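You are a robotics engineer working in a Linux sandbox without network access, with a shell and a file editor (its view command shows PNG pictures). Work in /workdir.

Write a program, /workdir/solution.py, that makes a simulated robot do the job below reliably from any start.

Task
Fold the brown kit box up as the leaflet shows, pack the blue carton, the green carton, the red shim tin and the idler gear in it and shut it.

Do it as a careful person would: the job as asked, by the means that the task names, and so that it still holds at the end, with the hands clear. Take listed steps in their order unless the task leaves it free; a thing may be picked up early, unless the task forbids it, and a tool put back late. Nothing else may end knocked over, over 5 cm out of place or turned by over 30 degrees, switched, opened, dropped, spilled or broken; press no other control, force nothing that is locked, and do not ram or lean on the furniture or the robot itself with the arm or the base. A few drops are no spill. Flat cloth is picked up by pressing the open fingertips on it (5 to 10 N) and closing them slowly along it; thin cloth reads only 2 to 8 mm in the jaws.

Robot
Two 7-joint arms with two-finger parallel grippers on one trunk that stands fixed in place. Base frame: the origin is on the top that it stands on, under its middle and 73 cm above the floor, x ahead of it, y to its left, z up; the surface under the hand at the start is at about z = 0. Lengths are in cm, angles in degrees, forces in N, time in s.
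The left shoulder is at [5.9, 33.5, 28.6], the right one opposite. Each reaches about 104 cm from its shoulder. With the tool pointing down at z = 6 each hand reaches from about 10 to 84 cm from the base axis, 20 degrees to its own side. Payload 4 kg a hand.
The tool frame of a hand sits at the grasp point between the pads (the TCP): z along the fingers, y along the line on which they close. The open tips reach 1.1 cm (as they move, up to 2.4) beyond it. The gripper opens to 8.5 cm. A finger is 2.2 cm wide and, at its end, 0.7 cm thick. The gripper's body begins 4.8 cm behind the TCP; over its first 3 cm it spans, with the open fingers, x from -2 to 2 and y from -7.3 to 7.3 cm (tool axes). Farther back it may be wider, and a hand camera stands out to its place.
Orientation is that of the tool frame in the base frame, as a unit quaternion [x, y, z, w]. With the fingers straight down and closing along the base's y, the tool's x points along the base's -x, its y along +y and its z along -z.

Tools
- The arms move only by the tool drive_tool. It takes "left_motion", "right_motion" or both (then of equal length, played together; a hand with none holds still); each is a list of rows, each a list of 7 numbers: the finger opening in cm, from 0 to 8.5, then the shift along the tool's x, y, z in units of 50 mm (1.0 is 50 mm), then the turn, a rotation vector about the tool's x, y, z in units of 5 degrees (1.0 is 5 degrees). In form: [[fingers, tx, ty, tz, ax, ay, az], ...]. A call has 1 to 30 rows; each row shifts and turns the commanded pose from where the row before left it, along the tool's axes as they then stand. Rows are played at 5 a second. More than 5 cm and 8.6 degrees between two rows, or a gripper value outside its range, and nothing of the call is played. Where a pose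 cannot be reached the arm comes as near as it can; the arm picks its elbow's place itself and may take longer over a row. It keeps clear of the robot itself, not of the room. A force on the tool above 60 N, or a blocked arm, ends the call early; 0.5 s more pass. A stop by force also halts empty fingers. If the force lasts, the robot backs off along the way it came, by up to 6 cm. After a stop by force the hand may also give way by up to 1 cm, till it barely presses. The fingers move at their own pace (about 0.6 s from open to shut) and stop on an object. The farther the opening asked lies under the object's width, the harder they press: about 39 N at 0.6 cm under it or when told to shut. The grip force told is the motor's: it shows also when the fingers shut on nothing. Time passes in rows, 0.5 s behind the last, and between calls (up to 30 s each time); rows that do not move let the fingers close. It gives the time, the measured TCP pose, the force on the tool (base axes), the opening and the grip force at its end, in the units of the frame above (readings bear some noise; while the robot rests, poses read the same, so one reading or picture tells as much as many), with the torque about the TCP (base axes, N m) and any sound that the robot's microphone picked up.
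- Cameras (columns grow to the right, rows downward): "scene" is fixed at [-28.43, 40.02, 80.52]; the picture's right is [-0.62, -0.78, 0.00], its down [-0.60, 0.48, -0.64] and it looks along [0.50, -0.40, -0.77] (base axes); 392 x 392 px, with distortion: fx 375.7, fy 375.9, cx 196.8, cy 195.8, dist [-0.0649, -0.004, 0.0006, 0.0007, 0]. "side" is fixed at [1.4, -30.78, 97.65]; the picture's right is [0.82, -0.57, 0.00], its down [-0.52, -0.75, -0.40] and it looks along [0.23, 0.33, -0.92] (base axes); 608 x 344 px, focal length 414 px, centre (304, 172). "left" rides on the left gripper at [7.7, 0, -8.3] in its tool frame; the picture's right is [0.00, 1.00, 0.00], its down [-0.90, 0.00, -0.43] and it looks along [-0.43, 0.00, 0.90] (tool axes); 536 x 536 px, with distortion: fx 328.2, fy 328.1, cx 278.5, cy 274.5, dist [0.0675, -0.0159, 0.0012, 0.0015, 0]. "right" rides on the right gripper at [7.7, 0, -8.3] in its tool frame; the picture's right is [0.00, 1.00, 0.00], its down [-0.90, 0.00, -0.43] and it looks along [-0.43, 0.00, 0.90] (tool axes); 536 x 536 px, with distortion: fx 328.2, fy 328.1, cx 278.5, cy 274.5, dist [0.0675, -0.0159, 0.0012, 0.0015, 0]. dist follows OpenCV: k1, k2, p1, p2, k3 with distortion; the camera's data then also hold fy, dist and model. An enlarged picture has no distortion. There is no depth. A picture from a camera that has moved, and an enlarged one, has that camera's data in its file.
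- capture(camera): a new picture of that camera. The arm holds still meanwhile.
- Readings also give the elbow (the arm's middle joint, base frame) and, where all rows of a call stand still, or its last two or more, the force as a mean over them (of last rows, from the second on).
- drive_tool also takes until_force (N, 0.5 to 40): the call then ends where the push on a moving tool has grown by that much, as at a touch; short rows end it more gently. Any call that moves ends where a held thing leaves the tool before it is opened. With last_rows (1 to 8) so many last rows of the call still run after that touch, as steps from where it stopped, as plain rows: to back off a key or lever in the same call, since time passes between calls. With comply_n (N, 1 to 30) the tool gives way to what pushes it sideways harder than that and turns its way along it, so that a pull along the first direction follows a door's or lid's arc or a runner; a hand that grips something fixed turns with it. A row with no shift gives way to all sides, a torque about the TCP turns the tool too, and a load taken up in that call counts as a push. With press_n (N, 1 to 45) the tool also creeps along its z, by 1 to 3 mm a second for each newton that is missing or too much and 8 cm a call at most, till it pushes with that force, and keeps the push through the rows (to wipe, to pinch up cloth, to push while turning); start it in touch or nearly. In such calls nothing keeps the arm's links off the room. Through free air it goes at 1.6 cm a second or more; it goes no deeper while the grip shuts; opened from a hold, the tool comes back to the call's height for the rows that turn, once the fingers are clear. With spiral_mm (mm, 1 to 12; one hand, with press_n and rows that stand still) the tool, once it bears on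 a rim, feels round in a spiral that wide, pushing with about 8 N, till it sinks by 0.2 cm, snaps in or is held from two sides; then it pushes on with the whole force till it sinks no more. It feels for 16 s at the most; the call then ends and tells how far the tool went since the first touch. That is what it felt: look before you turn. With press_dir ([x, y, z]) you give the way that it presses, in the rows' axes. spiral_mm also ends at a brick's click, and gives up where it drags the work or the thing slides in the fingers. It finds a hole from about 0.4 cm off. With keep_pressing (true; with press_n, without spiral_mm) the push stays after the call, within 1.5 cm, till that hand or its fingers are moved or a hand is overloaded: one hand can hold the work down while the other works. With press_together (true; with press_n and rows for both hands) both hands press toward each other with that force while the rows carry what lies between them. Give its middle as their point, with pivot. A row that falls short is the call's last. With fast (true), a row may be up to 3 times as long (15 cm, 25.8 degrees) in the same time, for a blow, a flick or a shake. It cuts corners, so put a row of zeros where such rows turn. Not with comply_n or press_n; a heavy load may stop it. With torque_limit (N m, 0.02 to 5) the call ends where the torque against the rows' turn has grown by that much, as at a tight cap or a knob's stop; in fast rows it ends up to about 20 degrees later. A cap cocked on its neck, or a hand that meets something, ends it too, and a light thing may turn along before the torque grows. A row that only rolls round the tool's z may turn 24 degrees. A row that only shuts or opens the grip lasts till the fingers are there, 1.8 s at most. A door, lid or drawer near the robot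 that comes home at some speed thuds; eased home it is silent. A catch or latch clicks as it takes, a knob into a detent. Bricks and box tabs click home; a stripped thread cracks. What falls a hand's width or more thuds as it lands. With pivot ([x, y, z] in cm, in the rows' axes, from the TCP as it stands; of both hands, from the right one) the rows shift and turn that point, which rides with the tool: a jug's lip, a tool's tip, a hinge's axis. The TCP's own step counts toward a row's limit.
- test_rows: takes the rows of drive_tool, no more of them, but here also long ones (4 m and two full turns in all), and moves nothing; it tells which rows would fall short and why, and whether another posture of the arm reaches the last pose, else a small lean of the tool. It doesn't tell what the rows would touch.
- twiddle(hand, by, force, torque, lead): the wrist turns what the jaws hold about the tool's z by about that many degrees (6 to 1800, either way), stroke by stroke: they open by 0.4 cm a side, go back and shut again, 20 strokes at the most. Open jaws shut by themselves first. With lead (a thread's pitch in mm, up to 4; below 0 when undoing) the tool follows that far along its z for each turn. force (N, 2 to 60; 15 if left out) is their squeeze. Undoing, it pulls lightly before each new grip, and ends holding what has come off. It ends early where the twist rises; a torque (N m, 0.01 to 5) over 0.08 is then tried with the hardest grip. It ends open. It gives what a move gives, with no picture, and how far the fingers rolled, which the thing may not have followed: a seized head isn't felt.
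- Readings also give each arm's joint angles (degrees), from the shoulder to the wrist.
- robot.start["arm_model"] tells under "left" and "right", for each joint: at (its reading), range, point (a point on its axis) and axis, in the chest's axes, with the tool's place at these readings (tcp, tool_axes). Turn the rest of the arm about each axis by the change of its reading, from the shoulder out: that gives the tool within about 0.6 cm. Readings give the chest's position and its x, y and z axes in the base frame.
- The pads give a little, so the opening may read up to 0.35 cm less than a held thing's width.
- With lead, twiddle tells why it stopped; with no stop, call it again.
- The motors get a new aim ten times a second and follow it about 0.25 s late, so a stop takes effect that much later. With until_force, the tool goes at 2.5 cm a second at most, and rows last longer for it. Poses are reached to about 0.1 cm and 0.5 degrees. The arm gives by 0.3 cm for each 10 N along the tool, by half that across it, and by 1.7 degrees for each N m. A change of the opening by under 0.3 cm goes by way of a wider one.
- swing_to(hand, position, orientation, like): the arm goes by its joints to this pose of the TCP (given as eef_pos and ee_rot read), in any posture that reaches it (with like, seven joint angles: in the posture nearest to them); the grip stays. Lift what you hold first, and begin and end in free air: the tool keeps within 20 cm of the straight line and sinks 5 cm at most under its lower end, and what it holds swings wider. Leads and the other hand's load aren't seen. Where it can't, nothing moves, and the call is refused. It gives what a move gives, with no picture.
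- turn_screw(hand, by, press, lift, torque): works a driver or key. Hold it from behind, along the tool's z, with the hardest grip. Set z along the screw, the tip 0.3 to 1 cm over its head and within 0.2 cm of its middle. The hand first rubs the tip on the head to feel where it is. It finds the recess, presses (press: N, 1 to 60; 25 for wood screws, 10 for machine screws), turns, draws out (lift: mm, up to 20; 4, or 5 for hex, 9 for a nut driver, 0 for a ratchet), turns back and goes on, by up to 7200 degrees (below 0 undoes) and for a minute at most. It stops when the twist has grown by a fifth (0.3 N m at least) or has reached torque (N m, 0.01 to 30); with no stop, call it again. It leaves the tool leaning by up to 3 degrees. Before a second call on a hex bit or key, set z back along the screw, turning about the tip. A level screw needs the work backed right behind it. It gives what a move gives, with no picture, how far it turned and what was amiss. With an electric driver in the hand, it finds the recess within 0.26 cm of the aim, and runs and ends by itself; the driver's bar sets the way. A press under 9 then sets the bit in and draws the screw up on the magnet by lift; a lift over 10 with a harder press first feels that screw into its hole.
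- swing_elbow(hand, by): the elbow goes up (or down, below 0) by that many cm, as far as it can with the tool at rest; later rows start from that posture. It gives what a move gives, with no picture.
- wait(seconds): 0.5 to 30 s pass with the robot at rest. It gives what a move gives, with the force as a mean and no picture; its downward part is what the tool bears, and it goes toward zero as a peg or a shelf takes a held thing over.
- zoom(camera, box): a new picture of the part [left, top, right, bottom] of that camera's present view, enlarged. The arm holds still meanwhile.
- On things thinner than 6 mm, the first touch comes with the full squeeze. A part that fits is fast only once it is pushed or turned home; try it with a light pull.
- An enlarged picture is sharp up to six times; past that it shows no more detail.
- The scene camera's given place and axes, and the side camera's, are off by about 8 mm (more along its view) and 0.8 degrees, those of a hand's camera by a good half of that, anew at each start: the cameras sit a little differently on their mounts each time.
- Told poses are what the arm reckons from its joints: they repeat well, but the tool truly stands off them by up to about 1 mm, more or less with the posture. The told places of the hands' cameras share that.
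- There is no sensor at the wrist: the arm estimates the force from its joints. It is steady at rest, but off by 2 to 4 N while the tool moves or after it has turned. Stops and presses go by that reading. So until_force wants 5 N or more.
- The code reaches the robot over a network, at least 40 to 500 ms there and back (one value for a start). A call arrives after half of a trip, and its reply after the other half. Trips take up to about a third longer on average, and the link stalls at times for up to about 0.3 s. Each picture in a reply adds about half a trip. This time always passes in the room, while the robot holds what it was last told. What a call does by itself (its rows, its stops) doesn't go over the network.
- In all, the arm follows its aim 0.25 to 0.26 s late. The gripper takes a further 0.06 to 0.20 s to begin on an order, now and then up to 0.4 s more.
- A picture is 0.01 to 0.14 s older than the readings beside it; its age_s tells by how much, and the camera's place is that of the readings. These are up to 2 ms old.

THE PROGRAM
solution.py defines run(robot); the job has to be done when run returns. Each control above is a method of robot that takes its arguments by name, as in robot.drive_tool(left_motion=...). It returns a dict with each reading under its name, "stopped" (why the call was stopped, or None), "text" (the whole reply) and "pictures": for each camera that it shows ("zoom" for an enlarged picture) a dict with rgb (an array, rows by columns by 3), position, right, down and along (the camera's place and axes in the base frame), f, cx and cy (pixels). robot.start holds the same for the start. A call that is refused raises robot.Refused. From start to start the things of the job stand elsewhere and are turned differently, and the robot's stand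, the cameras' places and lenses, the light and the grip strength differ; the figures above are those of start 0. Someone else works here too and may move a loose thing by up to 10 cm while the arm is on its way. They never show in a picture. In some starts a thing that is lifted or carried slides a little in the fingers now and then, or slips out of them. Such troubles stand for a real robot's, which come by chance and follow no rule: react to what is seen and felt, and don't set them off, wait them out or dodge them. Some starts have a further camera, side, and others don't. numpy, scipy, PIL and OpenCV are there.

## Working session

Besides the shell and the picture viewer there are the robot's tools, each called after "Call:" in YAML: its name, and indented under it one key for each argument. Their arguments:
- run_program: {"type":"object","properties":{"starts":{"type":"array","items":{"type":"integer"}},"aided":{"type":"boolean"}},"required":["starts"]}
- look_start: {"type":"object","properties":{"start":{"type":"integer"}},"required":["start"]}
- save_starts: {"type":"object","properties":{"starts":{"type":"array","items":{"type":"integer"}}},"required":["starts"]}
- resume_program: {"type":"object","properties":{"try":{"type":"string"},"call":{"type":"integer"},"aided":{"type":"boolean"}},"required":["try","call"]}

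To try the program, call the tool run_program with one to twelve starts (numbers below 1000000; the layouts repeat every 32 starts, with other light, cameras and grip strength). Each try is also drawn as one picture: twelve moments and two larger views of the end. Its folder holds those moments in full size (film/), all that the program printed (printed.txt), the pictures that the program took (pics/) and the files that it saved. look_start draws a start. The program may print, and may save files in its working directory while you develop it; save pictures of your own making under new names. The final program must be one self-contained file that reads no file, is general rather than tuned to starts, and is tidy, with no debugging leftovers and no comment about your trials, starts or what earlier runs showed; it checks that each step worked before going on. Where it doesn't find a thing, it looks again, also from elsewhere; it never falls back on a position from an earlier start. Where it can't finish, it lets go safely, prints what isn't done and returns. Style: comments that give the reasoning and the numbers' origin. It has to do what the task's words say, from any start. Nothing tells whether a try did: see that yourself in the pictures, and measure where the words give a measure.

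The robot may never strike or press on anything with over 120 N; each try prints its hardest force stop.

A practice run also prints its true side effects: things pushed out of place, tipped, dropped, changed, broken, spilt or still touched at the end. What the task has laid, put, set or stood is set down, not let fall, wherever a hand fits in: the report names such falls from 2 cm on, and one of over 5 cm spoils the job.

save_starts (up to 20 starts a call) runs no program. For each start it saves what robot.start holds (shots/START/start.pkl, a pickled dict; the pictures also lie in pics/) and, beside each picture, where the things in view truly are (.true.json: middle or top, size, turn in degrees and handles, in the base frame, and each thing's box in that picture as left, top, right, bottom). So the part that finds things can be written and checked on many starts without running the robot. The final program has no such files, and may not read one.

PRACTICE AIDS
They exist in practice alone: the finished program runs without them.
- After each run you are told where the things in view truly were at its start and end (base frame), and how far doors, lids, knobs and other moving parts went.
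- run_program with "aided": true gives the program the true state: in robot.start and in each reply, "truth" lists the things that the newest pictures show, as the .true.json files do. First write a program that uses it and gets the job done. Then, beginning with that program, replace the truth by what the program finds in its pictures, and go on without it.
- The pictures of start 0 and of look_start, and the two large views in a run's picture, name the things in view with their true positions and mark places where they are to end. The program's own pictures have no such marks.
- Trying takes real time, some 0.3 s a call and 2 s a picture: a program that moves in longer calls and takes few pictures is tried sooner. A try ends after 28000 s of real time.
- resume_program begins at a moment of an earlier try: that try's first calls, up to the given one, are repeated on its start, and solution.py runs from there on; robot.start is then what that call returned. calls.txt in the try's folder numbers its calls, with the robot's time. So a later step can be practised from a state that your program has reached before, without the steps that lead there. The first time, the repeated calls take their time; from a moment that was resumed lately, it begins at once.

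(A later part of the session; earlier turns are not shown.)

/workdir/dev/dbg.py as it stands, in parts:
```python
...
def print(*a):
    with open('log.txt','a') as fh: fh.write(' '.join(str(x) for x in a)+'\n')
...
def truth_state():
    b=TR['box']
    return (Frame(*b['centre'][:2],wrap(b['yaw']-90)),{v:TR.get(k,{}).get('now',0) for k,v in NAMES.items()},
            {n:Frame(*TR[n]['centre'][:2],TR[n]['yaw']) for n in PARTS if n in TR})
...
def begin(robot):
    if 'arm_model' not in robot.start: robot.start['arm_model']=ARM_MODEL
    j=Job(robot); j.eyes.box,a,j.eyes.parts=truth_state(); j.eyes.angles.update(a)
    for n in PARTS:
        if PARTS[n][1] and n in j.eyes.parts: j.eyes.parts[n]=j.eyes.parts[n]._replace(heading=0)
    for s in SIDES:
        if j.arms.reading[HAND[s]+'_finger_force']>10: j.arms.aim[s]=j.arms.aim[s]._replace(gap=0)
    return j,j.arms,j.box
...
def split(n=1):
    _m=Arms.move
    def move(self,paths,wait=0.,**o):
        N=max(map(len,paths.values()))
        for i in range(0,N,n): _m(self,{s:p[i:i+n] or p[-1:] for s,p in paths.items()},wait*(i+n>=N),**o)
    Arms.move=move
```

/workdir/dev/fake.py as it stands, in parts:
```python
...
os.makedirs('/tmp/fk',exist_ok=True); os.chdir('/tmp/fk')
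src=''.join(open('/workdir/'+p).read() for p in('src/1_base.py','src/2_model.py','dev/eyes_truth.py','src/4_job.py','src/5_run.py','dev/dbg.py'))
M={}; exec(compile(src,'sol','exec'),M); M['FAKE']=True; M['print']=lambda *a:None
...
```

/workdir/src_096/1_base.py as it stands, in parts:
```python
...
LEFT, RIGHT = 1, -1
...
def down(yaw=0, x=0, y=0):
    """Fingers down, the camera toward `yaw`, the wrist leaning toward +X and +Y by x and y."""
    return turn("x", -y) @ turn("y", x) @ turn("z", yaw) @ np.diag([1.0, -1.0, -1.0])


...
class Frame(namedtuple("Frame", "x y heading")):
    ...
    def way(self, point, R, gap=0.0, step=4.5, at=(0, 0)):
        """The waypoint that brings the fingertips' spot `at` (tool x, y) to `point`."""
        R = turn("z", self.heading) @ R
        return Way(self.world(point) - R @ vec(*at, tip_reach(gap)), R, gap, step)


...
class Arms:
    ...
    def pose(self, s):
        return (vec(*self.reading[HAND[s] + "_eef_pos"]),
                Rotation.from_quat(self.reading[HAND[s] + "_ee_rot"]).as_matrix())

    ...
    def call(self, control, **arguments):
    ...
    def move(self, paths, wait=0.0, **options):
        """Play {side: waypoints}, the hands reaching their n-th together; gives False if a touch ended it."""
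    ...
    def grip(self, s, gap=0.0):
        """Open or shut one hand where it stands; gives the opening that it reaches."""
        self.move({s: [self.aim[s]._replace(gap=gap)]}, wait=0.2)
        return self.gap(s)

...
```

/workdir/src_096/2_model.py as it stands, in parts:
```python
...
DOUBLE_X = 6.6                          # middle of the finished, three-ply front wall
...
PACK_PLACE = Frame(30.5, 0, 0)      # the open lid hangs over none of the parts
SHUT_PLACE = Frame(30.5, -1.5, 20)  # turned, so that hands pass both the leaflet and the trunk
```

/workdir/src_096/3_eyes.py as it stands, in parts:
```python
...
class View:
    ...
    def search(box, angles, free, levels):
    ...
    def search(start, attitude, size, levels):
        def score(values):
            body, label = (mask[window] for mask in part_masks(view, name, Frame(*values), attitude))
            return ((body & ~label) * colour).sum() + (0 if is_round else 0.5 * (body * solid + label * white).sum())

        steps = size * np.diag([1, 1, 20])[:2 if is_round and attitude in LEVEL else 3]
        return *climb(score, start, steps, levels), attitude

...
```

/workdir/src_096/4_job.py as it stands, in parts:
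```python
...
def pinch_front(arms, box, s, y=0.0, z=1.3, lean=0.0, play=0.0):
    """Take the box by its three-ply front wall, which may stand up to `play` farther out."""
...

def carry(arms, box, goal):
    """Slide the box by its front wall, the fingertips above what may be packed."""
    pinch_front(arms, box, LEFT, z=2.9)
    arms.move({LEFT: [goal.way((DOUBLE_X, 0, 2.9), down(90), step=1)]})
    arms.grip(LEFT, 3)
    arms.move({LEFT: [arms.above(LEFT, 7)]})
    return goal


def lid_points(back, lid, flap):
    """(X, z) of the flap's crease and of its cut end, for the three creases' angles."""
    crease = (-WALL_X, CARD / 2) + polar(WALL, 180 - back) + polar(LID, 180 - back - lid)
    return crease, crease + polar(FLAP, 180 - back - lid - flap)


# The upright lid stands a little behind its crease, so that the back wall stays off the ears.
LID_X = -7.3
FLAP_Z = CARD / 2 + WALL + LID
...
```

```bash
cd /workdir && cat $(ls -d runs/* | tail -1)/log.txt; cp final_096.py solution.py
```

```text
#2 t0 after catch l[6.81,12.57,18.75]F[-4,2,3]g8.51 r[7.35,-12.71,18.77]F[-2,0,2]g8.51 [23.8,0.3,-1] front=89 top=84 inner=95 s+=89 fe+=90 be+=-33 s-=89 fe-=90 be-=-35
#3 t244   . l[6.5,3.1,1.2]F[-1,1,4]g3.44 [23.8,0.3,-1] 
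#4 t245   . l[6.5,3.1,1.2]F[-2,1,3]g0.96 [23.7,0.2,-1] inner=97
#5 t246   . l[6.5,3.1,1.2]F[-2,1,3]g1.04 [23.7,0.2,-1] top=82
#6 t251   . r[6.3,-5.4,5]F[-5,-2,35]g0.0 [23.7,0.3,-1] top=85 inner=94
#7 t252   . r[6.2,-12,10]F[-1,3,4]g0.0 [23.8,0.2,-1] 
#8 t253   . l[6.5,3.1,1.2]F[-2,1,3]g3.03 [23.8,0.2,-1] 
#9 t254   . l[6.6,3.1,9.2]F[-2,1,4]g3.03 [23.8,0.2,-1] 
#12 t260 after lock l[21.48,42.11,18.68]F[-3,2,4]g8.51 r[23.04,-41.82,18.56]F[-1,-0,2]g8.51 [23.8,0.2,-1] 
#12 t260 end [23.8,0.2,-1] 
wall 261
```

```bash
cd /workdir && cat > dev/x169b.py <<'E'

def experiment(robot):
    j,a,b=begin(robot)
    a.call('capture',camera='scene'); a.call('capture',camera='left'); rep('here')
E
./mk dev/x169b.py; python3 - <<'E'
import glob,re,collections
for f in sorted(glob.glob('/workdir/runs/0[78]*/v.txt')):
    seq=[]
    for l in open(f):
        m=re.search(r' top=(-?\d+)',l)
        if m and l.split()[1] not in('roll_front','catch_front','drag'): seq.append(l.split()[1][:7]+m[1])
    if len(seq)>1: print(f.split('/')[3],' '.join(seq[-9:]))
E
```

```text
070_start55 lock_fr76 lock_fr92 raise_l90 carry88
070_start58 raise_l89 carry87
071_start55 raise_l86 carry84
071_start58 carry88 fold_fl86
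071_start59 lock_fr88 raise_l86 carry83
071_start62 carry86 carry84
071_start66 raise_l87 carry85
073_start55 carry85 carry83
074_start55 carry85 carry83
075_start109 fold_ea88 fold_fl86
075_start110 lock_fr82 fold_fl80
075_start96 raise_l86 carry84
075_start99 lock_fr73 lock_fr94 carry91 fold_wi89 carry88 carry86
081_start109 transfe85 carry84
082_start114 raise_l87 carry86
082_start34 carry90 raise_l88 carry86
082_start36 lock_fr95 carry93 fold_wi92 carry90
082_start37 raise_l87 carry85
082_start38 carry92 carry91 fold_fl89 carry87
082_start39 carry88 fold_fl86
082_start40 carry89 raise_l87 carry85
082_start41 carry89 fold_fl86
082_start42 raise_l87 carry85 transfe91
082_start43 raise_l87 carry85
082_start44 carry89 fold_fl86 carry84
083_start34 raise_l87 carry85 transfe90
083_start45 lock_fr93 carry91 fold_fl89 carry87
083_start46 carry89 fold_fl87
083_start48 raise_l89 carry87
083_start51 raise_l88 carry86
083_start52 raise_l88 carry85
083_start53 lock_fr73 lock_fr95 lock_fr93 raise_l90 fold_fl89
```

Call:
resume_program:
  try: "096_start169"
  call: 192
  aided: true

```text
start 169: the program ran to its end; ended at 373 s after 2 calls; force stops 0; side effects: none; picture: runs/098_start169/film.png
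truly, at the start (base frame, cm): brown kit box middle [25.7, 3.5, 0.2], turned 103.0 degrees; blue carton middle [36.7, -13.2, 1.0], turned -58.0 degrees; brown kit box inside top [25.6, 3.5, 0.3], turned 103.0 degrees; green carton middle [26.5, -24.9, 0.9], turned -162.0 degrees; red shim tin middle [25.1, 35.2, 0.9], turned 176.0 degrees; idler gear middle [21.2, 21.8, 0.9], turned 155.0 degrees; brown kit box left front ear middle [37.3, -5.4, 0.2], turned to -0.0 degrees (shut 90.0, open 0.0); brown kit box left side middle [28.3, -7.5, 0.2], turned to 0.0 degrees (shut 90.0, open 0.0); brown kit box right front ear middle [32.2, 16.6, 0.2], turned to -0.0 degrees (shut 90.0, open 0.0); brown kit box inner wall middle [39.4, 6.7, 0.2], turned to -0.0 degrees (shut 90.0, open 0.0); brown kit box wall top middle [37.0, 6.1, 0.2], turned to -0.0 degrees (shut 90.0, open 0.0); brown kit box front wall middle [34.6, 5.6, 0.2], turned to -0.0 degrees (shut 90.0, open 0.0); brown kit box left back ear middle [19.5, -9.5, 0.2], turned to 0.0 degrees (shut 90.0, open 0.0); brown kit box right side middle [23.2, 14.6, 0.2], turned to 0.0 degrees (shut 90.0, open 0.0); brown kit box back wall middle [16.9, 1.5, 0.2], turned to -0.0 degrees (shut 90.0, open 0.0)
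truly, at the end (base frame, cm): brown kit box middle [30.7, -1.7, 0.2], turned 110.0 degrees; brown kit box inside top [30.6, -1.8, 0.3], turned 110.0 degrees; green carton middle [26.5, -24.9, 0.9], turned -162.0 degrees; red shim tin middle [25.1, 35.2, 0.9], turned 176.0 degrees; idler gear middle [21.2, 21.8, 0.9], turned 155.0 degrees; brown kit box left side middle [33.9, -10.4, 2.3], turned to 88.8 degrees (shut 90.0, open 0.0); brown kit box wall top middle [36.9, 0.5, 4.5], turned to 76.6 degrees (shut 90.0, open 0.0); brown kit box right side middle [27.6, 6.9, 2.3], turned to 88.7 degrees (shut 90.0, open 0.0); brown kit box left lid wing middle [20.2, -14.6, 8.4], turned to 95.7 degrees (shut 90.0, open 0.0); brown kit box inner wall middle [36.6, 0.4, 2.5], turned to 102.2 degrees (shut 90.0, open 0.0); brown kit box front wall middle [37.2, 0.7, 2.3], turned to 89.5 degrees (shut 90.0, open 0.0); brown kit box left back ear middle [26.8, -10.3, 2.3], turned to 87.7 degrees (shut 90.0, open 0.0); brown kit box right back ear middle [22.2, 2.4, 2.3], turned to 88.4 degrees (shut 90.0, open 0.0); brown kit box back wall middle [22.7, -4.6, 1.5], turned to 39.5 degrees (shut 90.0, open 0.0); brown kit box lid middle [16.5, -6.9, 7.0], turned to 0.4 degrees (shut 90.0, open 0.0); brown kit box lid flap middle [11.8, -8.6, 12.8], turned to 45.6 degrees (shut 90.0, open 0.0)
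truly, parts that move: brown kit box left front ear turns from 90 (shut) to 0 (open) degrees: -0 at the start, -0 to 89.8 on the way, 89.5 at the end; brown kit box left side turns from 90 (shut) to 0 (open) degrees: 0 at the start, 0 to 88.8 on the way, 88.8 at the end; brown kit box right front ear turns from 90 (shut) to 0 (open) degrees: -0 at the start, -0 to 89.8 on the way, 89.5 at the end; brown kit box inner wall turns from 90 (shut) to 0 (open) degrees: -0 at the start, -0 to 102.2 on the way, 102.2 at the end; brown kit box wall top turns from 90 (shut) to 0 (open) degrees: -0 at the start, -0 to 83.6 on the way, 76.6 at the end; brown kit box front wall turns from 90 (shut) to 0 (open) degrees: -0 at the start, -0 to 90.3 on the way, 89.5 at the end; brown kit box left back ear turns from 90 (shut) to 0 (open) degrees: 0 at the start, -34.6 to 161.5 on the way, 87.7 at the end; brown kit box right side turns from 90 (shut) to 0 (open) degrees: 0 at the start, 0 to 88.8 on the way, 88.7 at the end
```

```bash
cd /workdir && cat $(ls -d runs/* | tail -1)/log.txt; cp final_096.py solution.py
```

```text
#2 t0 here l[10.36,9.89,18.64]F[-3,3,4]g8.47 r[1.94,-13.87,18.72]F[-2,1,1]g8.51 [30.7,-1.7,20] front=90 top=77 inner=102 back=40 s+=89 fe+=90 be+=88 s-=89 fe-=90 be-=88 w-=96
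#2 t0 end [30.7,-1.7,20] 
wall 202
```

```bash
cd /workdir && python3 - <<'E'
p='src/4_job.py'; s=open(p).read()
old=s[s.index("def carry(arms, box, goal):"):s.index("def lid_points(")]
new='''def carry(arms, box, goal):
    """Slide the box by its front wall, the fingertips above what may be packed."""
    def over(z, gap=0, step=4.5):
        return goal.way((DOUBLE_X, 0, z), down(90), gap, step)

    pinch_front(arms, box, LEFT, z=2.9)
    arms.move({LEFT: [over(2.9, step=1)]})
    arms.grip(LEFT, 3)
    arms.move({LEFT: [over(7, 3)]})
    # Each pinch works the tabs some 0.02 cm out of their slots, so press the wall's top level again.
    arms.grip(LEFT)
    arms.move({LEFT: [over(5.3), over(3.9, step=0.3)]}, wait=0.4)
    arms.move({LEFT: [over(10)]})
    return goal


'''
open(p,'w').write(s.replace(old,new))
E
cat > dev/x169c.py <<'E'

def experiment(robot):
    j,a,b=begin(robot)
    VERBOSE.add('carry')
    j.eyes.box=carry(a,b,PACK_PLACE); rep('carried')
    j.eyes.box=carry(a,PACK_PLACE,SHUT_PLACE); rep('carried')
E
./mk dev/x169c.py
```

```text
(no output)
```

Call:
resume_program:
  try: "096_start169"
  call: 192
  aided: true

```text
start 169: the program ran to its end; ended at 395 s after 16 calls; force stops 0; side effects: none; picture: runs/099_start169/film.png
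truly, at the start (base frame, cm): brown kit box middle [25.7, 3.5, 0.2], turned 103.0 degrees; blue carton middle [36.7, -13.2, 1.0], turned -58.0 degrees; brown kit box inside top [25.6, 3.5, 0.3], turned 103.0 degrees; green carton middle [26.5, -24.9, 0.9], turned -162.0 degrees; red shim tin middle [25.1, 35.2, 0.9], turned 176.0 degrees; idler gear middle [21.2, 21.8, 0.9], turned 155.0 degrees; brown kit box left front ear middle [37.3, -5.4, 0.2], turned to -0.0 degrees (shut 90.0, open 0.0); brown kit box left side middle [28.3, -7.5, 0.2], turned to 0.0 degrees (shut 90.0, open 0.0); brown kit box right front ear middle [32.2, 16.6, 0.2], turned to -0.0 degrees (shut 90.0, open 0.0); brown kit box inner wall middle [39.4, 6.7, 0.2], turned to -0.0 degrees (shut 90.0, open 0.0); brown kit box wall top middle [37.0, 6.1, 0.2], turned to -0.0 degrees (shut 90.0, open 0.0); brown kit box front wall middle [34.6, 5.6, 0.2], turned to -0.0 degrees (shut 90.0, open 0.0); brown kit box left back ear middle [19.5, -9.5, 0.2], turned to 0.0 degrees (shut 90.0, open 0.0); brown kit box right side middle [23.2, 14.6, 0.2], turned to 0.0 degrees (shut 90.0, open 0.0); brown kit box back wall middle [16.9, 1.5, 0.2], turned to -0.0 degrees (shut 90.0, open 0.0)
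truly, at the end (base frame, cm): brown kit box middle [30.5, -1.5, 0.2], turned 110.0 degrees; brown kit box inside top [30.3, -1.6, 0.3], turned 110.0 degrees; green carton middle [26.5, -24.9, 0.9], turned -162.0 degrees; red shim tin middle [25.1, 35.2, 0.9], turned 176.0 degrees; idler gear middle [21.2, 21.8, 0.9], turned 155.0 degrees; brown kit box wall top middle [36.7, 0.7, 4.6], turned to 74.1 degrees (shut 90.0, open 0.0); brown kit box inner wall middle [36.3, 0.6, 2.5], turned to 104.5 degrees (shut 90.0, open 0.0); brown kit box front wall middle [37.0, 0.8, 2.3], turned to 89.6 degrees (shut 90.0, open 0.0); brown kit box left front ear middle [38.9, -5.4, 2.4], turned to 89.6 degrees (shut 90.0, open 0.0); brown kit box left side middle [33.6, -10.2, 2.3], turned to 88.7 degrees (shut 90.0, open 0.0); brown kit box right side middle [27.4, 7.2, 2.3], turned to 88.7 degrees (shut 90.0, open 0.0); brown kit box right back ear middle [21.9, 2.6, 2.3], turned to 88.2 degrees (shut 90.0, open 0.0); brown kit box left back ear middle [26.5, -10.1, 2.3], turned to 87.6 degrees (shut 90.0, open 0.0); brown kit box back wall middle [22.4, -4.4, 1.5], turned to 37.4 degrees (shut 90.0, open 0.0); brown kit box left lid wing middle [19.6, -14.5, 8.1], turned to 95.6 degrees (shut 90.0, open 0.0); brown kit box lid middle [16.0, -6.7, 6.6], turned to -0.2 degrees (shut 90.0, open 0.0)
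truly, parts that move: brown kit box left front ear turns from 90 (shut) to 0 (open) degrees: -0 at the start, -0 to 89.6 on the way, 89.6 at the end; brown kit box left side turns from 90 (shut) to 0 (open) degrees: 0 at the start, 0 to 88.8 on the way, 88.7 at the end; brown kit box right front ear turns from 90 (shut) to 0 (open) degrees: -0 at the start, -0 to -0 on the way, -0 at the end; brown kit box inner wall turns from 90 (shut) to 0 (open) degrees: -0 at the start, -0 to 105 on the way, 104.5 at the end; brown kit box wall top turns from 90 (shut) to 0 (open) degrees: -0 at the start, -0 to 76.6 on the way, 74.1 at the end; brown kit box front wall turns from 90 (shut) to 0 (open) degrees: -0 at the start, -0 to 89.7 on the way, 89.6 at the end; brown kit box left back ear turns from 90 (shut) to 0 (open) degrees: 0 at the start, 0 to 87.7 on the way, 87.6 at the end; brown kit box right side turns from 90 (shut) to 0 (open) degrees: 0 at the start, 0 to 88.7 on the way, 88.7 at the end
```

```bash
cd /workdir && cat $(ls -d runs/* | tail -1)/log.txt; cp final_096.py solution.py
```

```text
#1 t375   . l[6.6,-0.1,2.8]F[-3,1,3]g3.37 [30.7,-1.7,20] front=90 top=77 inner=102 back=40 s+=89 be+=88 s-=89 fe-=90 be-=88 w-=96
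#2 t377   . l[6.6,-0.1,2.9]F[-3,2,3]g0.96 [30.7,-1.7,20] 
#3 t378   . l[6.6,-0.7,2.9]F[-1,2,3]g0.96 [30.5,0,0] inner=104
#4 t379   . l[6.6,-0.7,2.9]F[-1,2,4]g3.03 [30.5,0,0] 
#5 t380   . l[6.6,-0.6,7]F[-1,1,3]g3.03 [30.5,0,0] w+=96
#6 t381   . l[6.6,-0.6,7]F[-1,2,3]g0.0 [30.5,0,0] 
#7 t384   . l[6.6,-0.7,4.7]F[-4,4,20]g0.0 [30.5,0,0] 
#8 t384   . l[6.5,-0.6,10.1]F[-2,1,3]g0.0 [30.5,0,0] 
#8 t384 carried l[6.56,-0.04,10.14]F[-2,1,3]g0.0 r[6.77,-14.06,18.71]F[-2,1,1]g8.51 [30.5,0,0] 
#9 t386   . l[6.5,-0.1,2.9]F[-2,1,4]g3.4 [30.5,0,0] 
#10 t387   . l[6.5,-0.1,2.9]F[-2,2,4]g0.96 [30.5,0,0] 
#11 t389   . l[6.1,0.7,3]F[-1,1,2]g0.96 [30.4,-1.5,20] 
#12 t390   . l[6.2,0.7,3]F[-1,0,2]g3.03 [30.5,-1.5,20] top=74 back=37
#13 t391   . l[6.2,0.7,7.1]F[-3,0,3]g3.03 [30.5,-1.5,20] 
#14 t392   . l[6.2,0.8,7]F[-3,0,3]g0.0 [30.5,-1.5,20] 
#15 t394   . l[6.2,0.7,4.7]F[-6,5,21]g0.0 [30.5,-1.5,20] 
#16 t395   . l[6.2,0.7,10.1]F[-1,1,3]g0.0 [30.5,-1.5,20] 
#16 t395 carried l[6.61,-0.09,10.05]F[-1,1,3]g0.0 r[2.06,-14.12,18.71]F[-2,1,1]g8.51 [30.5,-1.5,20] 
#16 t395 end [30.5,-1.5,20] 
wall 25
```

```bash
cd /workdir && cat > dev/x169d.py <<'E'

def experiment(robot):
    j,a,b=begin(robot)
    def over(x,y,z,step=4.5): return b.way((x,y,z),down(90),0,step)
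    for x,y in ((6.6,0),(6.0,0),(6.0,5),(6.0,-5)):
        a.move({LEFT:[over(x,y,8)]},wait=.6); a.move({LEFT:[over(x,y,5.3)]})
        for z in (3.9,3.6,3.3):
            a.move({LEFT:[over(x,y,z,.3)]},wait=.6); t=truth_state()[1]
            print(x,y,z,f(a.reading['left_ft_force'],0),f(b.local(a.pose(LEFT)[0]+a.pose(LEFT)[1][:,2]*2.39),2),t['front'],t['top'],t['inner'])
        a.move({LEFT:[over(x,y,7)]}); t=truth_state()[1]; print('  free',t['front'],t['top'],t['inner'])
E
./mk dev/x169d.py
```

```text
(no output)
```

Call:
resume_program:
  try: "096_start169"
  call: 192
  aided: true

```text
start 169: the program ran to its end; ended at 405 s after 24 calls; force stops 0; side effects: none; picture: runs/100_start169/film.png
truly, at the start (base frame, cm): brown kit box middle [25.7, 3.5, 0.2], turned 103.0 degrees; blue carton middle [36.7, -13.2, 1.0], turned -58.0 degrees; brown kit box inside top [25.6, 3.5, 0.3], turned 103.0 degrees; green carton middle [26.5, -24.9, 0.9], turned -162.0 degrees; red shim tin middle [25.1, 35.2, 0.9], turned 176.0 degrees; idler gear middle [21.2, 21.8, 0.9], turned 155.0 degrees; brown kit box left front ear middle [37.3, -5.4, 0.2], turned to -0.0 degrees (shut 90.0, open 0.0); brown kit box left side middle [28.3, -7.5, 0.2], turned to 0.0 degrees (shut 90.0, open 0.0); brown kit box right front ear middle [32.2, 16.6, 0.2], turned to -0.0 degrees (shut 90.0, open 0.0); brown kit box inner wall middle [39.4, 6.7, 0.2], turned to -0.0 degrees (shut 90.0, open 0.0); brown kit box wall top middle [37.0, 6.1, 0.2], turned to -0.0 degrees (shut 90.0, open 0.0); brown kit box front wall middle [34.6, 5.6, 0.2], turned to -0.0 degrees (shut 90.0, open 0.0); brown kit box left back ear middle [19.5, -9.5, 0.2], turned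 to 0.0 degrees (shut 90.0, open 0.0); brown kit box right side middle [23.2, 14.6, 0.2], turned to 0.0 degrees (shut 90.0, open 0.0); brown kit box back wall middle [16.9, 1.5, 0.2], turned to -0.0 degrees (shut 90.0, open 0.0)
truly, at the end (base frame, cm): brown kit box middle [31.3, -1.5, 0.2], turned 110.0 degrees; brown kit box inside top [31.2, -1.6, 0.3], turned 110.0 degrees; green carton middle [26.5, -24.9, 0.9], turned -162.0 degrees; red shim tin middle [25.1, 35.2, 0.9], turned 176.0 degrees; idler gear middle [21.2, 21.8, 0.9], turned 155.0 degrees; brown kit box wall top middle [37.5, 0.7, 4.5], turned to 87.3 degrees (shut 90.0, open 0.0); brown kit box inner wall middle [37.2, 0.6, 2.4], turned to 91.8 degrees (shut 90.0, open 0.0); brown kit box front wall middle [37.8, 0.8, 2.3], turned to 89.3 degrees (shut 90.0, open 0.0); brown kit box left side middle [34.4, -10.2, 2.3], turned to 89.0 degrees (shut 90.0, open 0.0); brown kit box left back ear middle [27.3, -10.1, 2.3], turned to 87.6 degrees (shut 90.0, open 0.0); brown kit box right side middle [28.2, 7.1, 2.3], turned to 89.0 degrees (shut 90.0, open 0.0); brown kit box back wall middle [23.2, -4.5, 1.5], turned to 37.0 degrees (shut 90.0, open 0.0); brown kit box right back ear middle [22.8, 2.6, 2.3], turned to 88.3 degrees (shut 90.0, open 0.0); brown kit box left lid wing middle [20.3, -14.6, 8.0], turned to 95.7 degrees (shut 90.0, open 0.0); brown kit box lid middle [16.7, -6.8, 6.6], turned to -0.3 degrees (shut 90.0, open 0.0); brown kit box right lid wing middle [14.6, 1.5, 8.0], turned to 96.0 degrees (shut 90.0, open 0.0)
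truly, parts that move: brown kit box left front ear turns from 90 (shut) to 0 (open) degrees: -0 at the start, -0 to 89.5 on the way, 89.5 at the end; brown kit box left side turns from 90 (shut) to 0 (open) degrees: 0 at the start, 0 to 89 on the way, 89 at the end; brown kit box right front ear turns from 90 (shut) to 0 (open) degrees: -0 at the start, -0 to -0 on the way, -0 at the end; brown kit box inner wall turns from 90 (shut) to 0 (open) degrees: -0 at the start, -0 to 102.2 on the way, 91.8 at the end; brown kit box wall top turns from 90 (shut) to 0 (open) degrees: -0 at the start, -0 to 87.3 on the way, 87.3 at the end; brown kit box front wall turns from 90 (shut) to 0 (open) degrees: -0 at the start, -0 to 89.5 on the way, 89.3 at the end; brown kit box left back ear turns from 90 (shut) to 0 (open) degrees: 0 at the start, 0 to 87.7 on the way, 87.6 at the end; brown kit box right side turns from 90 (shut) to 0 (open) degrees: 0 at the start, 0 to 89 on the way, 89 at the end
```

```bash
cd /workdir && cat $(ls -d runs/* | tail -1)/log.txt; cp final_096.py solution.py
```

```text
6.6 0 3.9 [-4,3,18] [6.54,-0.1,4.7] 89.5 76.6 102.2
6.6 0 3.6 [-5,5,24] [6.54,-0.11,4.67] 89.5 78.4 100.5
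6.6 0 3.3 [-5,6,30] [6.55,-0.13,4.64] 89.4 83.4 95.6
  free 89.3 83.4 95.5
6.0 0 3.9 [-5,3,16] [5.9,-0.02,4.56] 89.4 83.4 95.5
6.0 0 3.6 [-6,4,18] [5.86,-0.08,4.38] 89.4 83.4 95.5
6.0 0 3.3 [-6,5,23] [5.92,-0.11,4.33] 89.4 83.5 95.5
  free 89.3 87.3 91.8
6.0 5 3.9 [-4,2,7] [5.98,4.98,4.07] 89.3 87.3 91.8
6.0 5 3.6 [-6,3,14] [5.99,4.98,4.06] 89.3 87.3 91.8
6.0 5 3.3 [-6,5,21] [5.99,4.97,4.05] 89.3 87.3 91.8
  free 89.3 87.3 91.8
6.0 -5 3.9 [-2,2,5] [5.93,-5.01,4.07] 89.3 87.3 91.8
6.0 -5 3.6 [-4,3,11] [5.93,-5.02,4.06] 89.3 87.3 91.8
6.0 -5 3.3 [-5,5,17] [5.96,-5.04,4.05] 89.3 87.3 91.8
  free 89.3 87.3 91.8
#24 t406 end [31.3,-1.5,20] front=89 top=87 inner=92 back=37 s+=89 be+=88 w+=96 s-=89 fe-=90 be-=88 w-=96
wall 40
```

```bash
cd /workdir && python3 - <<'E'
p='src/4_job.py'; s=open(p).read()
s=s.replace('''    # Each pinch works the tabs some 0.02 cm out of their slots, so press the wall's top level again.
    arms.grip(LEFT)
    arms.move({LEFT: [over(5.3), over(3.9, step=0.3)]}, wait=0.4)
''','''    # Each pinch works the tabs some 0.02 cm out of their slots, so press them home again.
    # They slide at 25 N; aiming 1.5 cm below the wall's top gives about 35.
    arms.grip(LEFT)
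    arms.move({LEFT: [over(5.3), over(3.1, step=0.3)]}, wait=0.6)
''')
open(p,'w').write(s)
E
./mk dev/x169c.py
```

```text
(no output)
```

Call:
resume_program:
  try: "096_start169"
  call: 192
  aided: true

```text
start 169: the program ran to its end; ended at 397 s after 16 calls; force stops 0; side effects: none; picture: runs/101_start169/film.png
truly, at the start (base frame, cm): brown kit box middle [25.7, 3.5, 0.2], turned 103.0 degrees; blue carton middle [36.7, -13.2, 1.0], turned -58.0 degrees; brown kit box inside top [25.6, 3.5, 0.3], turned 103.0 degrees; green carton middle [26.5, -24.9, 0.9], turned -162.0 degrees; red shim tin middle [25.1, 35.2, 0.9], turned 176.0 degrees; idler gear middle [21.2, 21.8, 0.9], turned 155.0 degrees; brown kit box left front ear middle [37.3, -5.4, 0.2], turned to -0.0 degrees (shut 90.0, open 0.0); brown kit box left side middle [28.3, -7.5, 0.2], turned to 0.0 degrees (shut 90.0, open 0.0); brown kit box right front ear middle [32.2, 16.6, 0.2], turned to -0.0 degrees (shut 90.0, open 0.0); brown kit box inner wall middle [39.4, 6.7, 0.2], turned to -0.0 degrees (shut 90.0, open 0.0); brown kit box wall top middle [37.0, 6.1, 0.2], turned to -0.0 degrees (shut 90.0, open 0.0); brown kit box front wall middle [34.6, 5.6, 0.2], turned to -0.0 degrees (shut 90.0, open 0.0); brown kit box left back ear middle [19.5, -9.5, 0.2], turned to 0.0 degrees (shut 90.0, open 0.0); brown kit box right side middle [23.2, 14.6, 0.2], turned to 0.0 degrees (shut 90.0, open 0.0); brown kit box back wall middle [16.9, 1.5, 0.2], turned to -0.0 degrees (shut 90.0, open 0.0)
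truly, at the end (base frame, cm): brown kit box middle [30.5, -1.6, 0.2], turned 110.0 degrees; brown kit box inside top [30.3, -1.7, 0.3], turned 110.0 degrees; green carton middle [26.5, -24.9, 0.9], turned -162.0 degrees; red shim tin middle [25.1, 35.2, 0.9], turned 176.0 degrees; idler gear middle [21.2, 21.8, 0.9], turned 155.0 degrees; brown kit box wall top middle [36.7, 0.6, 4.5], turned to 83.8 degrees (shut 90.0, open 0.0); brown kit box inner wall middle [36.3, 0.5, 2.4], turned to 95.2 degrees (shut 90.0, open 0.0); brown kit box front wall middle [37.0, 0.7, 2.3], turned to 89.3 degrees (shut 90.0, open 0.0); brown kit box right side middle [27.4, 7.0, 2.3], turned to 88.7 degrees (shut 90.0, open 0.0); brown kit box left side middle [33.6, -10.3, 2.3], turned to 88.8 degrees (shut 90.0, open 0.0); brown kit box right back ear middle [22.0, 2.5, 2.3], turned to 88.2 degrees (shut 90.0, open 0.0); brown kit box left back ear middle [26.5, -10.2, 2.3], turned to 87.5 degrees (shut 90.0, open 0.0); brown kit box back wall middle [22.4, -4.5, 1.5], turned to 37.0 degrees (shut 90.0, open 0.0); brown kit box left lid wing middle [19.5, -14.6, 8.0], turned to 95.6 degrees (shut 90.0, open 0.0); brown kit box lid middle [15.9, -6.8, 6.6], turned to -0.2 degrees (shut 90.0, open 0.0); brown kit box right lid wing middle [13.7, 1.4, 8.0], turned to 96.0 degrees (shut 90.0, open 0.0)
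truly, parts that move: brown kit box left front ear turns from 90 (shut) to 0 (open) degrees: -0 at the start, -0 to 89.6 on the way, 89.5 at the end; brown kit box left side turns from 90 (shut) to 0 (open) degrees: 0 at the start, 0 to 88.8 on the way, 88.8 at the end; brown kit box right front ear turns from 90 (shut) to 0 (open) degrees: -0 at the start, -0 to -0 on the way, -0 at the end; brown kit box inner wall turns from 90 (shut) to 0 (open) degrees: -0 at the start, -0 to 103.8 on the way, 95.2 at the end; brown kit box wall top turns from 90 (shut) to 0 (open) degrees: -0 at the start, -0 to 83.9 on the way, 83.8 at the end; brown kit box front wall turns from 90 (shut) to 0 (open) degrees: -0 at the start, -0 to 89.7 on the way, 89.3 at the end; brown kit box left back ear turns from 90 (shut) to 0 (open) degrees: 0 at the start, 0 to 87.7 on the way, 87.5 at the end; brown kit box right side turns from 90 (shut) to 0 (open) degrees: 0 at the start, 0 to 88.7 on the way, 88.7 at the end
```

```bash
cd /workdir && grep -E "^#(7|8|12|15|16) " $(ls -d runs/* | tail -1)/log.txt; cp final_096.py solution.py
```

```text
#7 t384   . l[6.7,-0.8,4.6]F[-4,6,32]g0.0 [30.5,-0.1,0] top=84 inner=95
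#8 t385   . l[6.6,-0.6,10.1]F[-3,1,3]g0.0 [30.5,-0.1,0] back=38
#8 t385 carried l[6.59,-0.04,10.12]F[-3,1,3]g0.0 r[6.76,-14.06,18.71]F[-2,1,2]g8.51 [30.5,-0.1,0] 
#12 t391   . l[6.2,0.7,2.9]F[-2,0,2]g2.96 [30.5,-1.6,20] top=82
#15 t396   . l[6.2,0.7,4.6]F[-6,6,32]g0.0 [30.5,-1.6,20] top=84
#16 t397   . l[6.3,0.7,10.1]F[-0,-0,3]g0.0 [30.5,-1.6,20] 
#16 t397 carried l[6.64,-0.07,10.1]F[-0,-0,3]g0.0 r[2.06,-14.12,18.71]F[-2,1,1]g8.51 [30.5,-1.6,20] 
#16 t397 end [30.5,-1.6,20] 
```

```bash
cd /workdir && ./mk final && cp solution.py final_102.py && cp -r src src_102 && awk 'length>120' solution.py
```

```text
(no output)
```

Call:
run_program:
  starts: [173,174,175,176,177,178,179,180,181,182,183,184]

```text
start 173: the program ran to its end; ended at 574 s after 278 calls; force stops 0; side effects: none; picture: runs/102_start173/film.png
truly, at the start (base frame, cm): brown kit box middle [24.2, 5.0, 0.2], turned 109.0 degrees; blue carton middle [28.7, -22.0, 1.0], turned -47.0 degrees; brown kit box inside top [24.0, 5.0, 0.3], turned 109.0 degrees; green carton middle [11.2, -19.0, 0.9], turned 162.0 degrees; red shim tin middle [31.6, 29.0, 0.9], turned -112.0 degrees; idler gear middle [23.5, 24.6, 0.9], turned 50.0 degrees; brown kit box left front ear middle [36.6, -2.7, 0.2], turned to -0.0 degrees (shut 90.0, open 0.0); brown kit box left side middle [27.8, -5.7, 0.2], turned to 0.0 degrees (shut 90.0, open 0.0); brown kit box front wall middle [32.8, 7.9, 0.2], turned to -0.0 degrees (shut 90.0, open 0.0); brown kit box wall top middle [35.1, 8.7, 0.2], turned to -0.0 degrees (shut 90.0, open 0.0); brown kit box inner wall middle [37.5, 9.5, 0.2], turned to 0.0 degrees (shut 90.0, open 0.0); brown kit box left back ear middle [19.2, -8.5, 0.2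], turned to 0.0 degrees (shut 90.0, open 0.0); brown kit box right front ear middle [29.4, 18.7, 0.2], turned to -0.0 degrees (shut 90.0, open 0.0); brown kit box back wall middle [15.6, 2.1, 0.2], turned to -0.0 degrees (shut 90.0, open 0.0); brown kit box right side middle [20.6, 15.8, 0.2], turned to 0.0 degrees (shut 90.0, open 0.0); brown kit box left lid wing middle [10.5, -10.4, 0.2], turned to 0.0 degrees (shut 90.0, open 0.0)
truly, at the end (base frame, cm): brown kit box middle [31.0, -1.1, 0.2], turned 109.0 degrees; blue carton middle [34.6, -3.8, 1.3], turned -70.0 degrees; brown kit box inside top [30.9, -1.2, 0.3], turned 109.0 degrees; green carton middle [29.7, -5.9, 1.2], turned -70.0 degrees; red shim tin middle [32.6, 3.0, 1.2], turned -92.0 degrees; idler gear middle [27.2, 1.1, 1.2], turned 80.0 degrees; brown kit box right front ear middle [35.1, 7.2, 2.3], turned to 89.5 degrees (shut 90.0, open 0.0); brown kit box left lid wing middle [33.4, -9.4, 2.7], turned to 95.1 degrees (shut 90.0, open 0.0); brown kit box left side middle [34.1, -9.8, 2.3], turned to 89.3 degrees (shut 90.0, open 0.0); brown kit box wall top middle [37.3, 1.1, 4.5], turned to 89.9 degrees (shut 90.0, open 0.0); brown kit box left front ear middle [39.4, -5.0, 2.3], turned to 89.5 degrees (shut 90.0, open 0.0); brown kit box front wall middle [37.6, 1.2, 2.3], turned to 89.3 degrees (shut 90.0, open 0.0); brown kit box lid flap middle [36.5, 0.8, 2.5], turned to 85.7 degrees (shut 90.0, open 0.0); brown kit box right lid wing middle [27.8, 6.8, 2.7], turned to 95.3 degrees (shut 90.0, open 0.0); brown kit box inner wall middle [36.9, 0.9, 2.3], turned to 89.2 degrees (shut 90.0, open 0.0); brown kit box right side middle [28.0, 7.5, 2.3], turned to 89.3 degrees (shut 90.0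, open 0.0)
truly, parts that move: brown kit box left front ear turns from 90 (shut) to 0 (open) degrees: -0 at the start, -71 to 159.9 on the way, 89.5 at the end; brown kit box left side turns from 90 (shut) to 0 (open) degrees: 0 at the start, 0 to 158.5 on the way, 89.3 at the end; brown kit box front wall turns from 90 (shut) to 0 (open) degrees: -0 at the start, -0 to 90.6 on the way, 89.3 at the end; brown kit box wall top turns from 90 (shut) to 0 (open) degrees: -0 at the start, -0 to 96.7 on the way, 89.9 at the end; brown kit box inner wall turns from 90 (shut) to 0 (open) degrees: 0 at the start, 0 to 110 on the way, 89.2 at the end; brown kit box left back ear turns from 90 (shut) to 0 (open) degrees: 0 at the start, -71 to 165.4 on the way, 89.3 at the end; brown kit box right front ear turns from 90 (shut) to 0 (open) degrees: -0 at the start, -71.5 to 160.5 on the way, 89.5 at the end; brown kit box back wall turns from 90 (shut) to 0 (open) degrees: -0 at the start, -0.8 to 90.6 on the way, 87.1 at the end
The box is folded, packed and shut.

start 174: the program ran to its end; ended at 567 s after 297 calls; force stops 0; side effects: none; picture: runs/102_start174/film.png
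truly, at the start (base frame, cm): brown kit box middle [20.9, 4.0, 0.2], turned 92.0 degrees; blue carton middle [26.4, -18.2, 1.0], turned 170.0 degrees; brown kit box inside top [20.8, 4.0, 0.3], turned 92.0 degrees; green carton middle [18.5, -27.6, 0.9], turned -107.0 degrees; red shim tin middle [35.7, 22.0, 0.9], turned 135.0 degrees; idler gear middle [27.1, 23.0, 0.9], turned 162.0 degrees; brown kit box right front ear middle [29.7, 15.7, 0.2], turned to -0.0 degrees (shut 90.0, open 0.0); brown kit box inner wall middle [34.9, 4.6, 0.2], turned to 0.0 degrees (shut 90.0, open 0.0); brown kit box left front ear middle [30.7, -6.9, 0.2], turned to -0.0 degrees (shut 90.0, open 0.0); brown kit box wall top middle [32.5, 4.5, 0.2], turned to -0.0 degrees (shut 90.0, open 0.0); brown kit box front wall middle [30.0, 4.4, 0.2], turned to -0.0 degrees (shut 90.0, open 0.0); brown kit box right side middle [20.5, 15.3, 0.2], turned to 0.0 degrees (shut 90.0, open 0.0); brown kit box left side middle [21.4, -7.3, 0.2], turned to 0.0 degrees (shut 90.0, open 0.0); brown kit box left back ear middle [12.4, -7.6, 0.2], turned to 0.0 degrees (shut 90.0, open 0.0); brown kit box right back ear middle [11.5, 14.9, 0.2], turned to 0.0 degrees (shut 90.0, open 0.0)
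truly, at the end (base frame, cm): brown kit box middle [31.0, -1.2, 0.2], turned 110.0 degrees; blue carton middle [34.5, -3.7, 1.3], turned -160.0 degrees; brown kit box inside top [30.9, -1.2, 0.3], turned 110.0 degrees; green carton middle [29.2, -5.9, 1.2], turned -70.0 degrees; red shim tin middle [32.2, 3.0, 1.2], turned 166.0 degrees; idler gear middle [26.9, 1.1, 1.2], turned -169.0 degrees; brown kit box left lid wing middle [33.5, -9.4, 2.8], turned to 94.2 degrees (shut 90.0, open 0.0); brown kit box right front ear middle [35.1, 7.1, 2.3], turned to 89.5 degrees (shut 90.0, open 0.0); brown kit box left side middle [34.1, -9.8, 2.3], turned to 89.2 degrees (shut 90.0, open 0.0); brown kit box wall top middle [37.3, 1.0, 4.5], turned to 88.3 degrees (shut 90.0, open 0.0); brown kit box left front ear middle [39.4, -5.1, 2.3], turned to 89.5 degrees (shut 90.0, open 0.0); brown kit box lid flap middle [36.5, 0.8, 2.7], turned to 86.3 degrees (shut 90.0, open 0.0); brown kit box right lid wing middle [27.7, 6.8, 2.8], turned to 94.2 degrees (shut 90.0, open 0.0); brown kit box front wall middle [37.6, 1.2, 2.3], turned to 89.3 degrees (shut 90.0, open 0.0); brown kit box inner wall middle [36.9, 0.9, 2.4], turned to 90.7 degrees (shut 90.0, open 0.0); brown kit box right side middle [28.0, 7.5, 2.3], turned to 89.1 degrees (shut 90.0, open 0.0)
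truly, parts that move: brown kit box right front ear turns from 90 (shut) to 0 (open) degrees: -0 at the start, -70.8 to 159.5 on the way, 89.5 at the end; brown kit box inner wall turns from 90 (shut) to 0 (open) degrees: 0 at the start, 0 to 111.7 on the way, 90.7 at the end; brown kit box left front ear turns from 90 (shut) to 0 (open) degrees: -0 at the start, -71 to 159.7 on the way, 89.5 at the end; brown kit box wall top turns from 90 (shut) to 0 (open) degrees: -0 at the start, -0 to 97.6 on the way, 88.3 at the end; brown kit box front wall turns from 90 (shut) to 0 (open) degrees: -0 at the start, -0 to 90.7 on the way, 89.3 at the end; brown kit box right side turns from 90 (shut) to 0 (open) degrees: 0 at the start, 0 to 158.4 on the way, 89.1 at the end; brown kit box left side turns from 90 (shut) to 0 (open) degrees: 0 at the start, -0.1 to 158.5 on the way, 89.2 at the end; brown kit box left back ear turns from 90 (shut) to 0 (open) degrees: 0 at the start, -71 to 163.4 on the way, 89.3 at the end
The box is folded, packed and shut.

start 175: the program ran to its end; ended at 646 s after 299 calls; force stops 0; side effects: none; picture: runs/102_start175/film.png
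truly, at the start (base frame, cm): brown kit box middle [21.8, 3.6, 0.2], turned 98.0 degrees; blue carton middle [0.0, -18.7, 1.0], turned -8.0 degrees; brown kit box inside top [21.7, 3.6, 0.3], turned 98.0 degrees; green carton middle [18.8, -15.9, 0.9], turned -5.0 degrees; red shim tin middle [27.6, 26.1, 0.9], turned -165.0 degrees; idler gear middle [15.2, 35.5, 0.9], turned -25.0 degrees; brown kit box inner wall middle [35.7, 5.6, 0.2], turned to 0.0 degrees (shut 90.0, open 0.0); brown kit box wall top middle [33.3, 5.2, 0.2], turned to -0.0 degrees (shut 90.0, open 0.0); brown kit box left front ear middle [32.6, -6.3, 0.2], turned to -0.0 degrees (shut 90.0, open 0.0); brown kit box front wall middle [30.8, 4.9, 0.2], turned to -0.0 degrees (shut 90.0, open 0.0); brown kit box left side middle [23.4, -7.6, 0.2], turned to 0.0 degrees (shut 90.0, open 0.0); brown kit box right front ear middle [29.4, 16.1, 0.2], turned to -0.0 degrees (shut 90.0, open 0.0); brown kit box right side middle [20.2, 14.8, 0.2], turned to 0.0 degrees (shut 90.0, open 0.0); brown kit box left back ear middle [14.5, -8.9, 0.2], turned to 0.0 degrees (shut 90.0, open 0.0); brown kit box back wall middle [12.9, 2.3, 0.2], turned to -0.0 degrees (shut 90.0, open 0.0); brown kit box right back ear middle [11.3, 13.5, 0.2], turned to 0.0 degrees (shut 90.0, open 0.0)
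truly, at the end (base frame, cm): brown kit box middle [30.6, -1.3, 0.2], turned 109.0 degrees; blue carton middle [26.5, 1.2, 1.3], turned 109.0 degrees; brown kit box inside top [30.5, -1.4, 0.3], turned 109.0 degrees; green carton middle [31.8, 3.0, 1.2], turned 19.0 degrees; red shim tin middle [34.2, -4.1, 1.2], turned -136.0 degrees; idler gear middle [28.9, -5.9, 1.2], turned 14.0 degrees; brown kit box right front ear middle [34.8, 6.9, 2.3], turned to 89.5 degrees (shut 90.0, open 0.0); brown kit box left lid wing middle [32.9, -9.6, 2.6], turned to 94.9 degrees (shut 90.0, open 0.0); brown kit box left side middle [33.6, -10.0, 2.3], turned to 89.5 degrees (shut 90.0, open 0.0); brown kit box wall top middle [36.9, 0.8, 4.5], turned to 89.3 degrees (shut 90.0, open 0.0); brown kit box left front ear middle [39.0, -5.3, 2.3], turned to 89.5 degrees (shut 90.0, open 0.0); brown kit box front wall middle [37.2, 0.9, 2.3], turned to 89.3 degrees (shut 90.0, open 0.0); brown kit box right side middle [27.7, 7.3, 2.3], turned to 89.5 degrees (shut 90.0, open 0.0); brown kit box right lid wing middle [27.4, 6.6, 2.6], turned to 95.2 degrees (shut 90.0, open 0.0); brown kit box inner wall middle [36.5, 0.7, 2.4], turned to 89.7 degrees (shut 90.0, open 0.0); brown kit box lid flap middle [36.1, 0.5, 2.3], turned to 84.9 degrees (shut 90.0, open 0.0)
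truly, parts that move: brown kit box inner wall turns from 90 (shut) to 0 (open) degrees: 0 at the start, 0 to 112.4 on the way, 89.7 at the end; brown kit box wall top turns from 90 (shut) to 0 (open) degrees: -0 at the start, -0 to 95.9 on the way, 89.3 at the end; brown kit box left front ear turns from 90 (shut) to 0 (open) degrees: -0 at the start, -68.9 to 159.3 on the way, 89.5 at the end; brown kit box front wall turns from 90 (shut) to 0 (open) degrees: -0 at the start, -0 to 90.6 on the way, 89.3 at the end; brown kit box left side turns from 90 (shut) to 0 (open) degrees: 0 at the start, 0 to 157.8 on the way, 89.5 at the end; brown kit box right front ear turns from 90 (shut) to 0 (open) degrees: -0 at the start, -67.6 to 159.2 on the way, 89.5 at the end; brown kit box right side turns from 90 (shut) to 0 (open) degrees: 0 at the start, 0 to 157.5 on the way, 89.5 at the end; brown kit box left back ear turns from 90 (shut) to 0 (open) degrees: 0 at the start, -68.8 to 162 on the way, 89.4 at the end
The box is folded, packed and shut.

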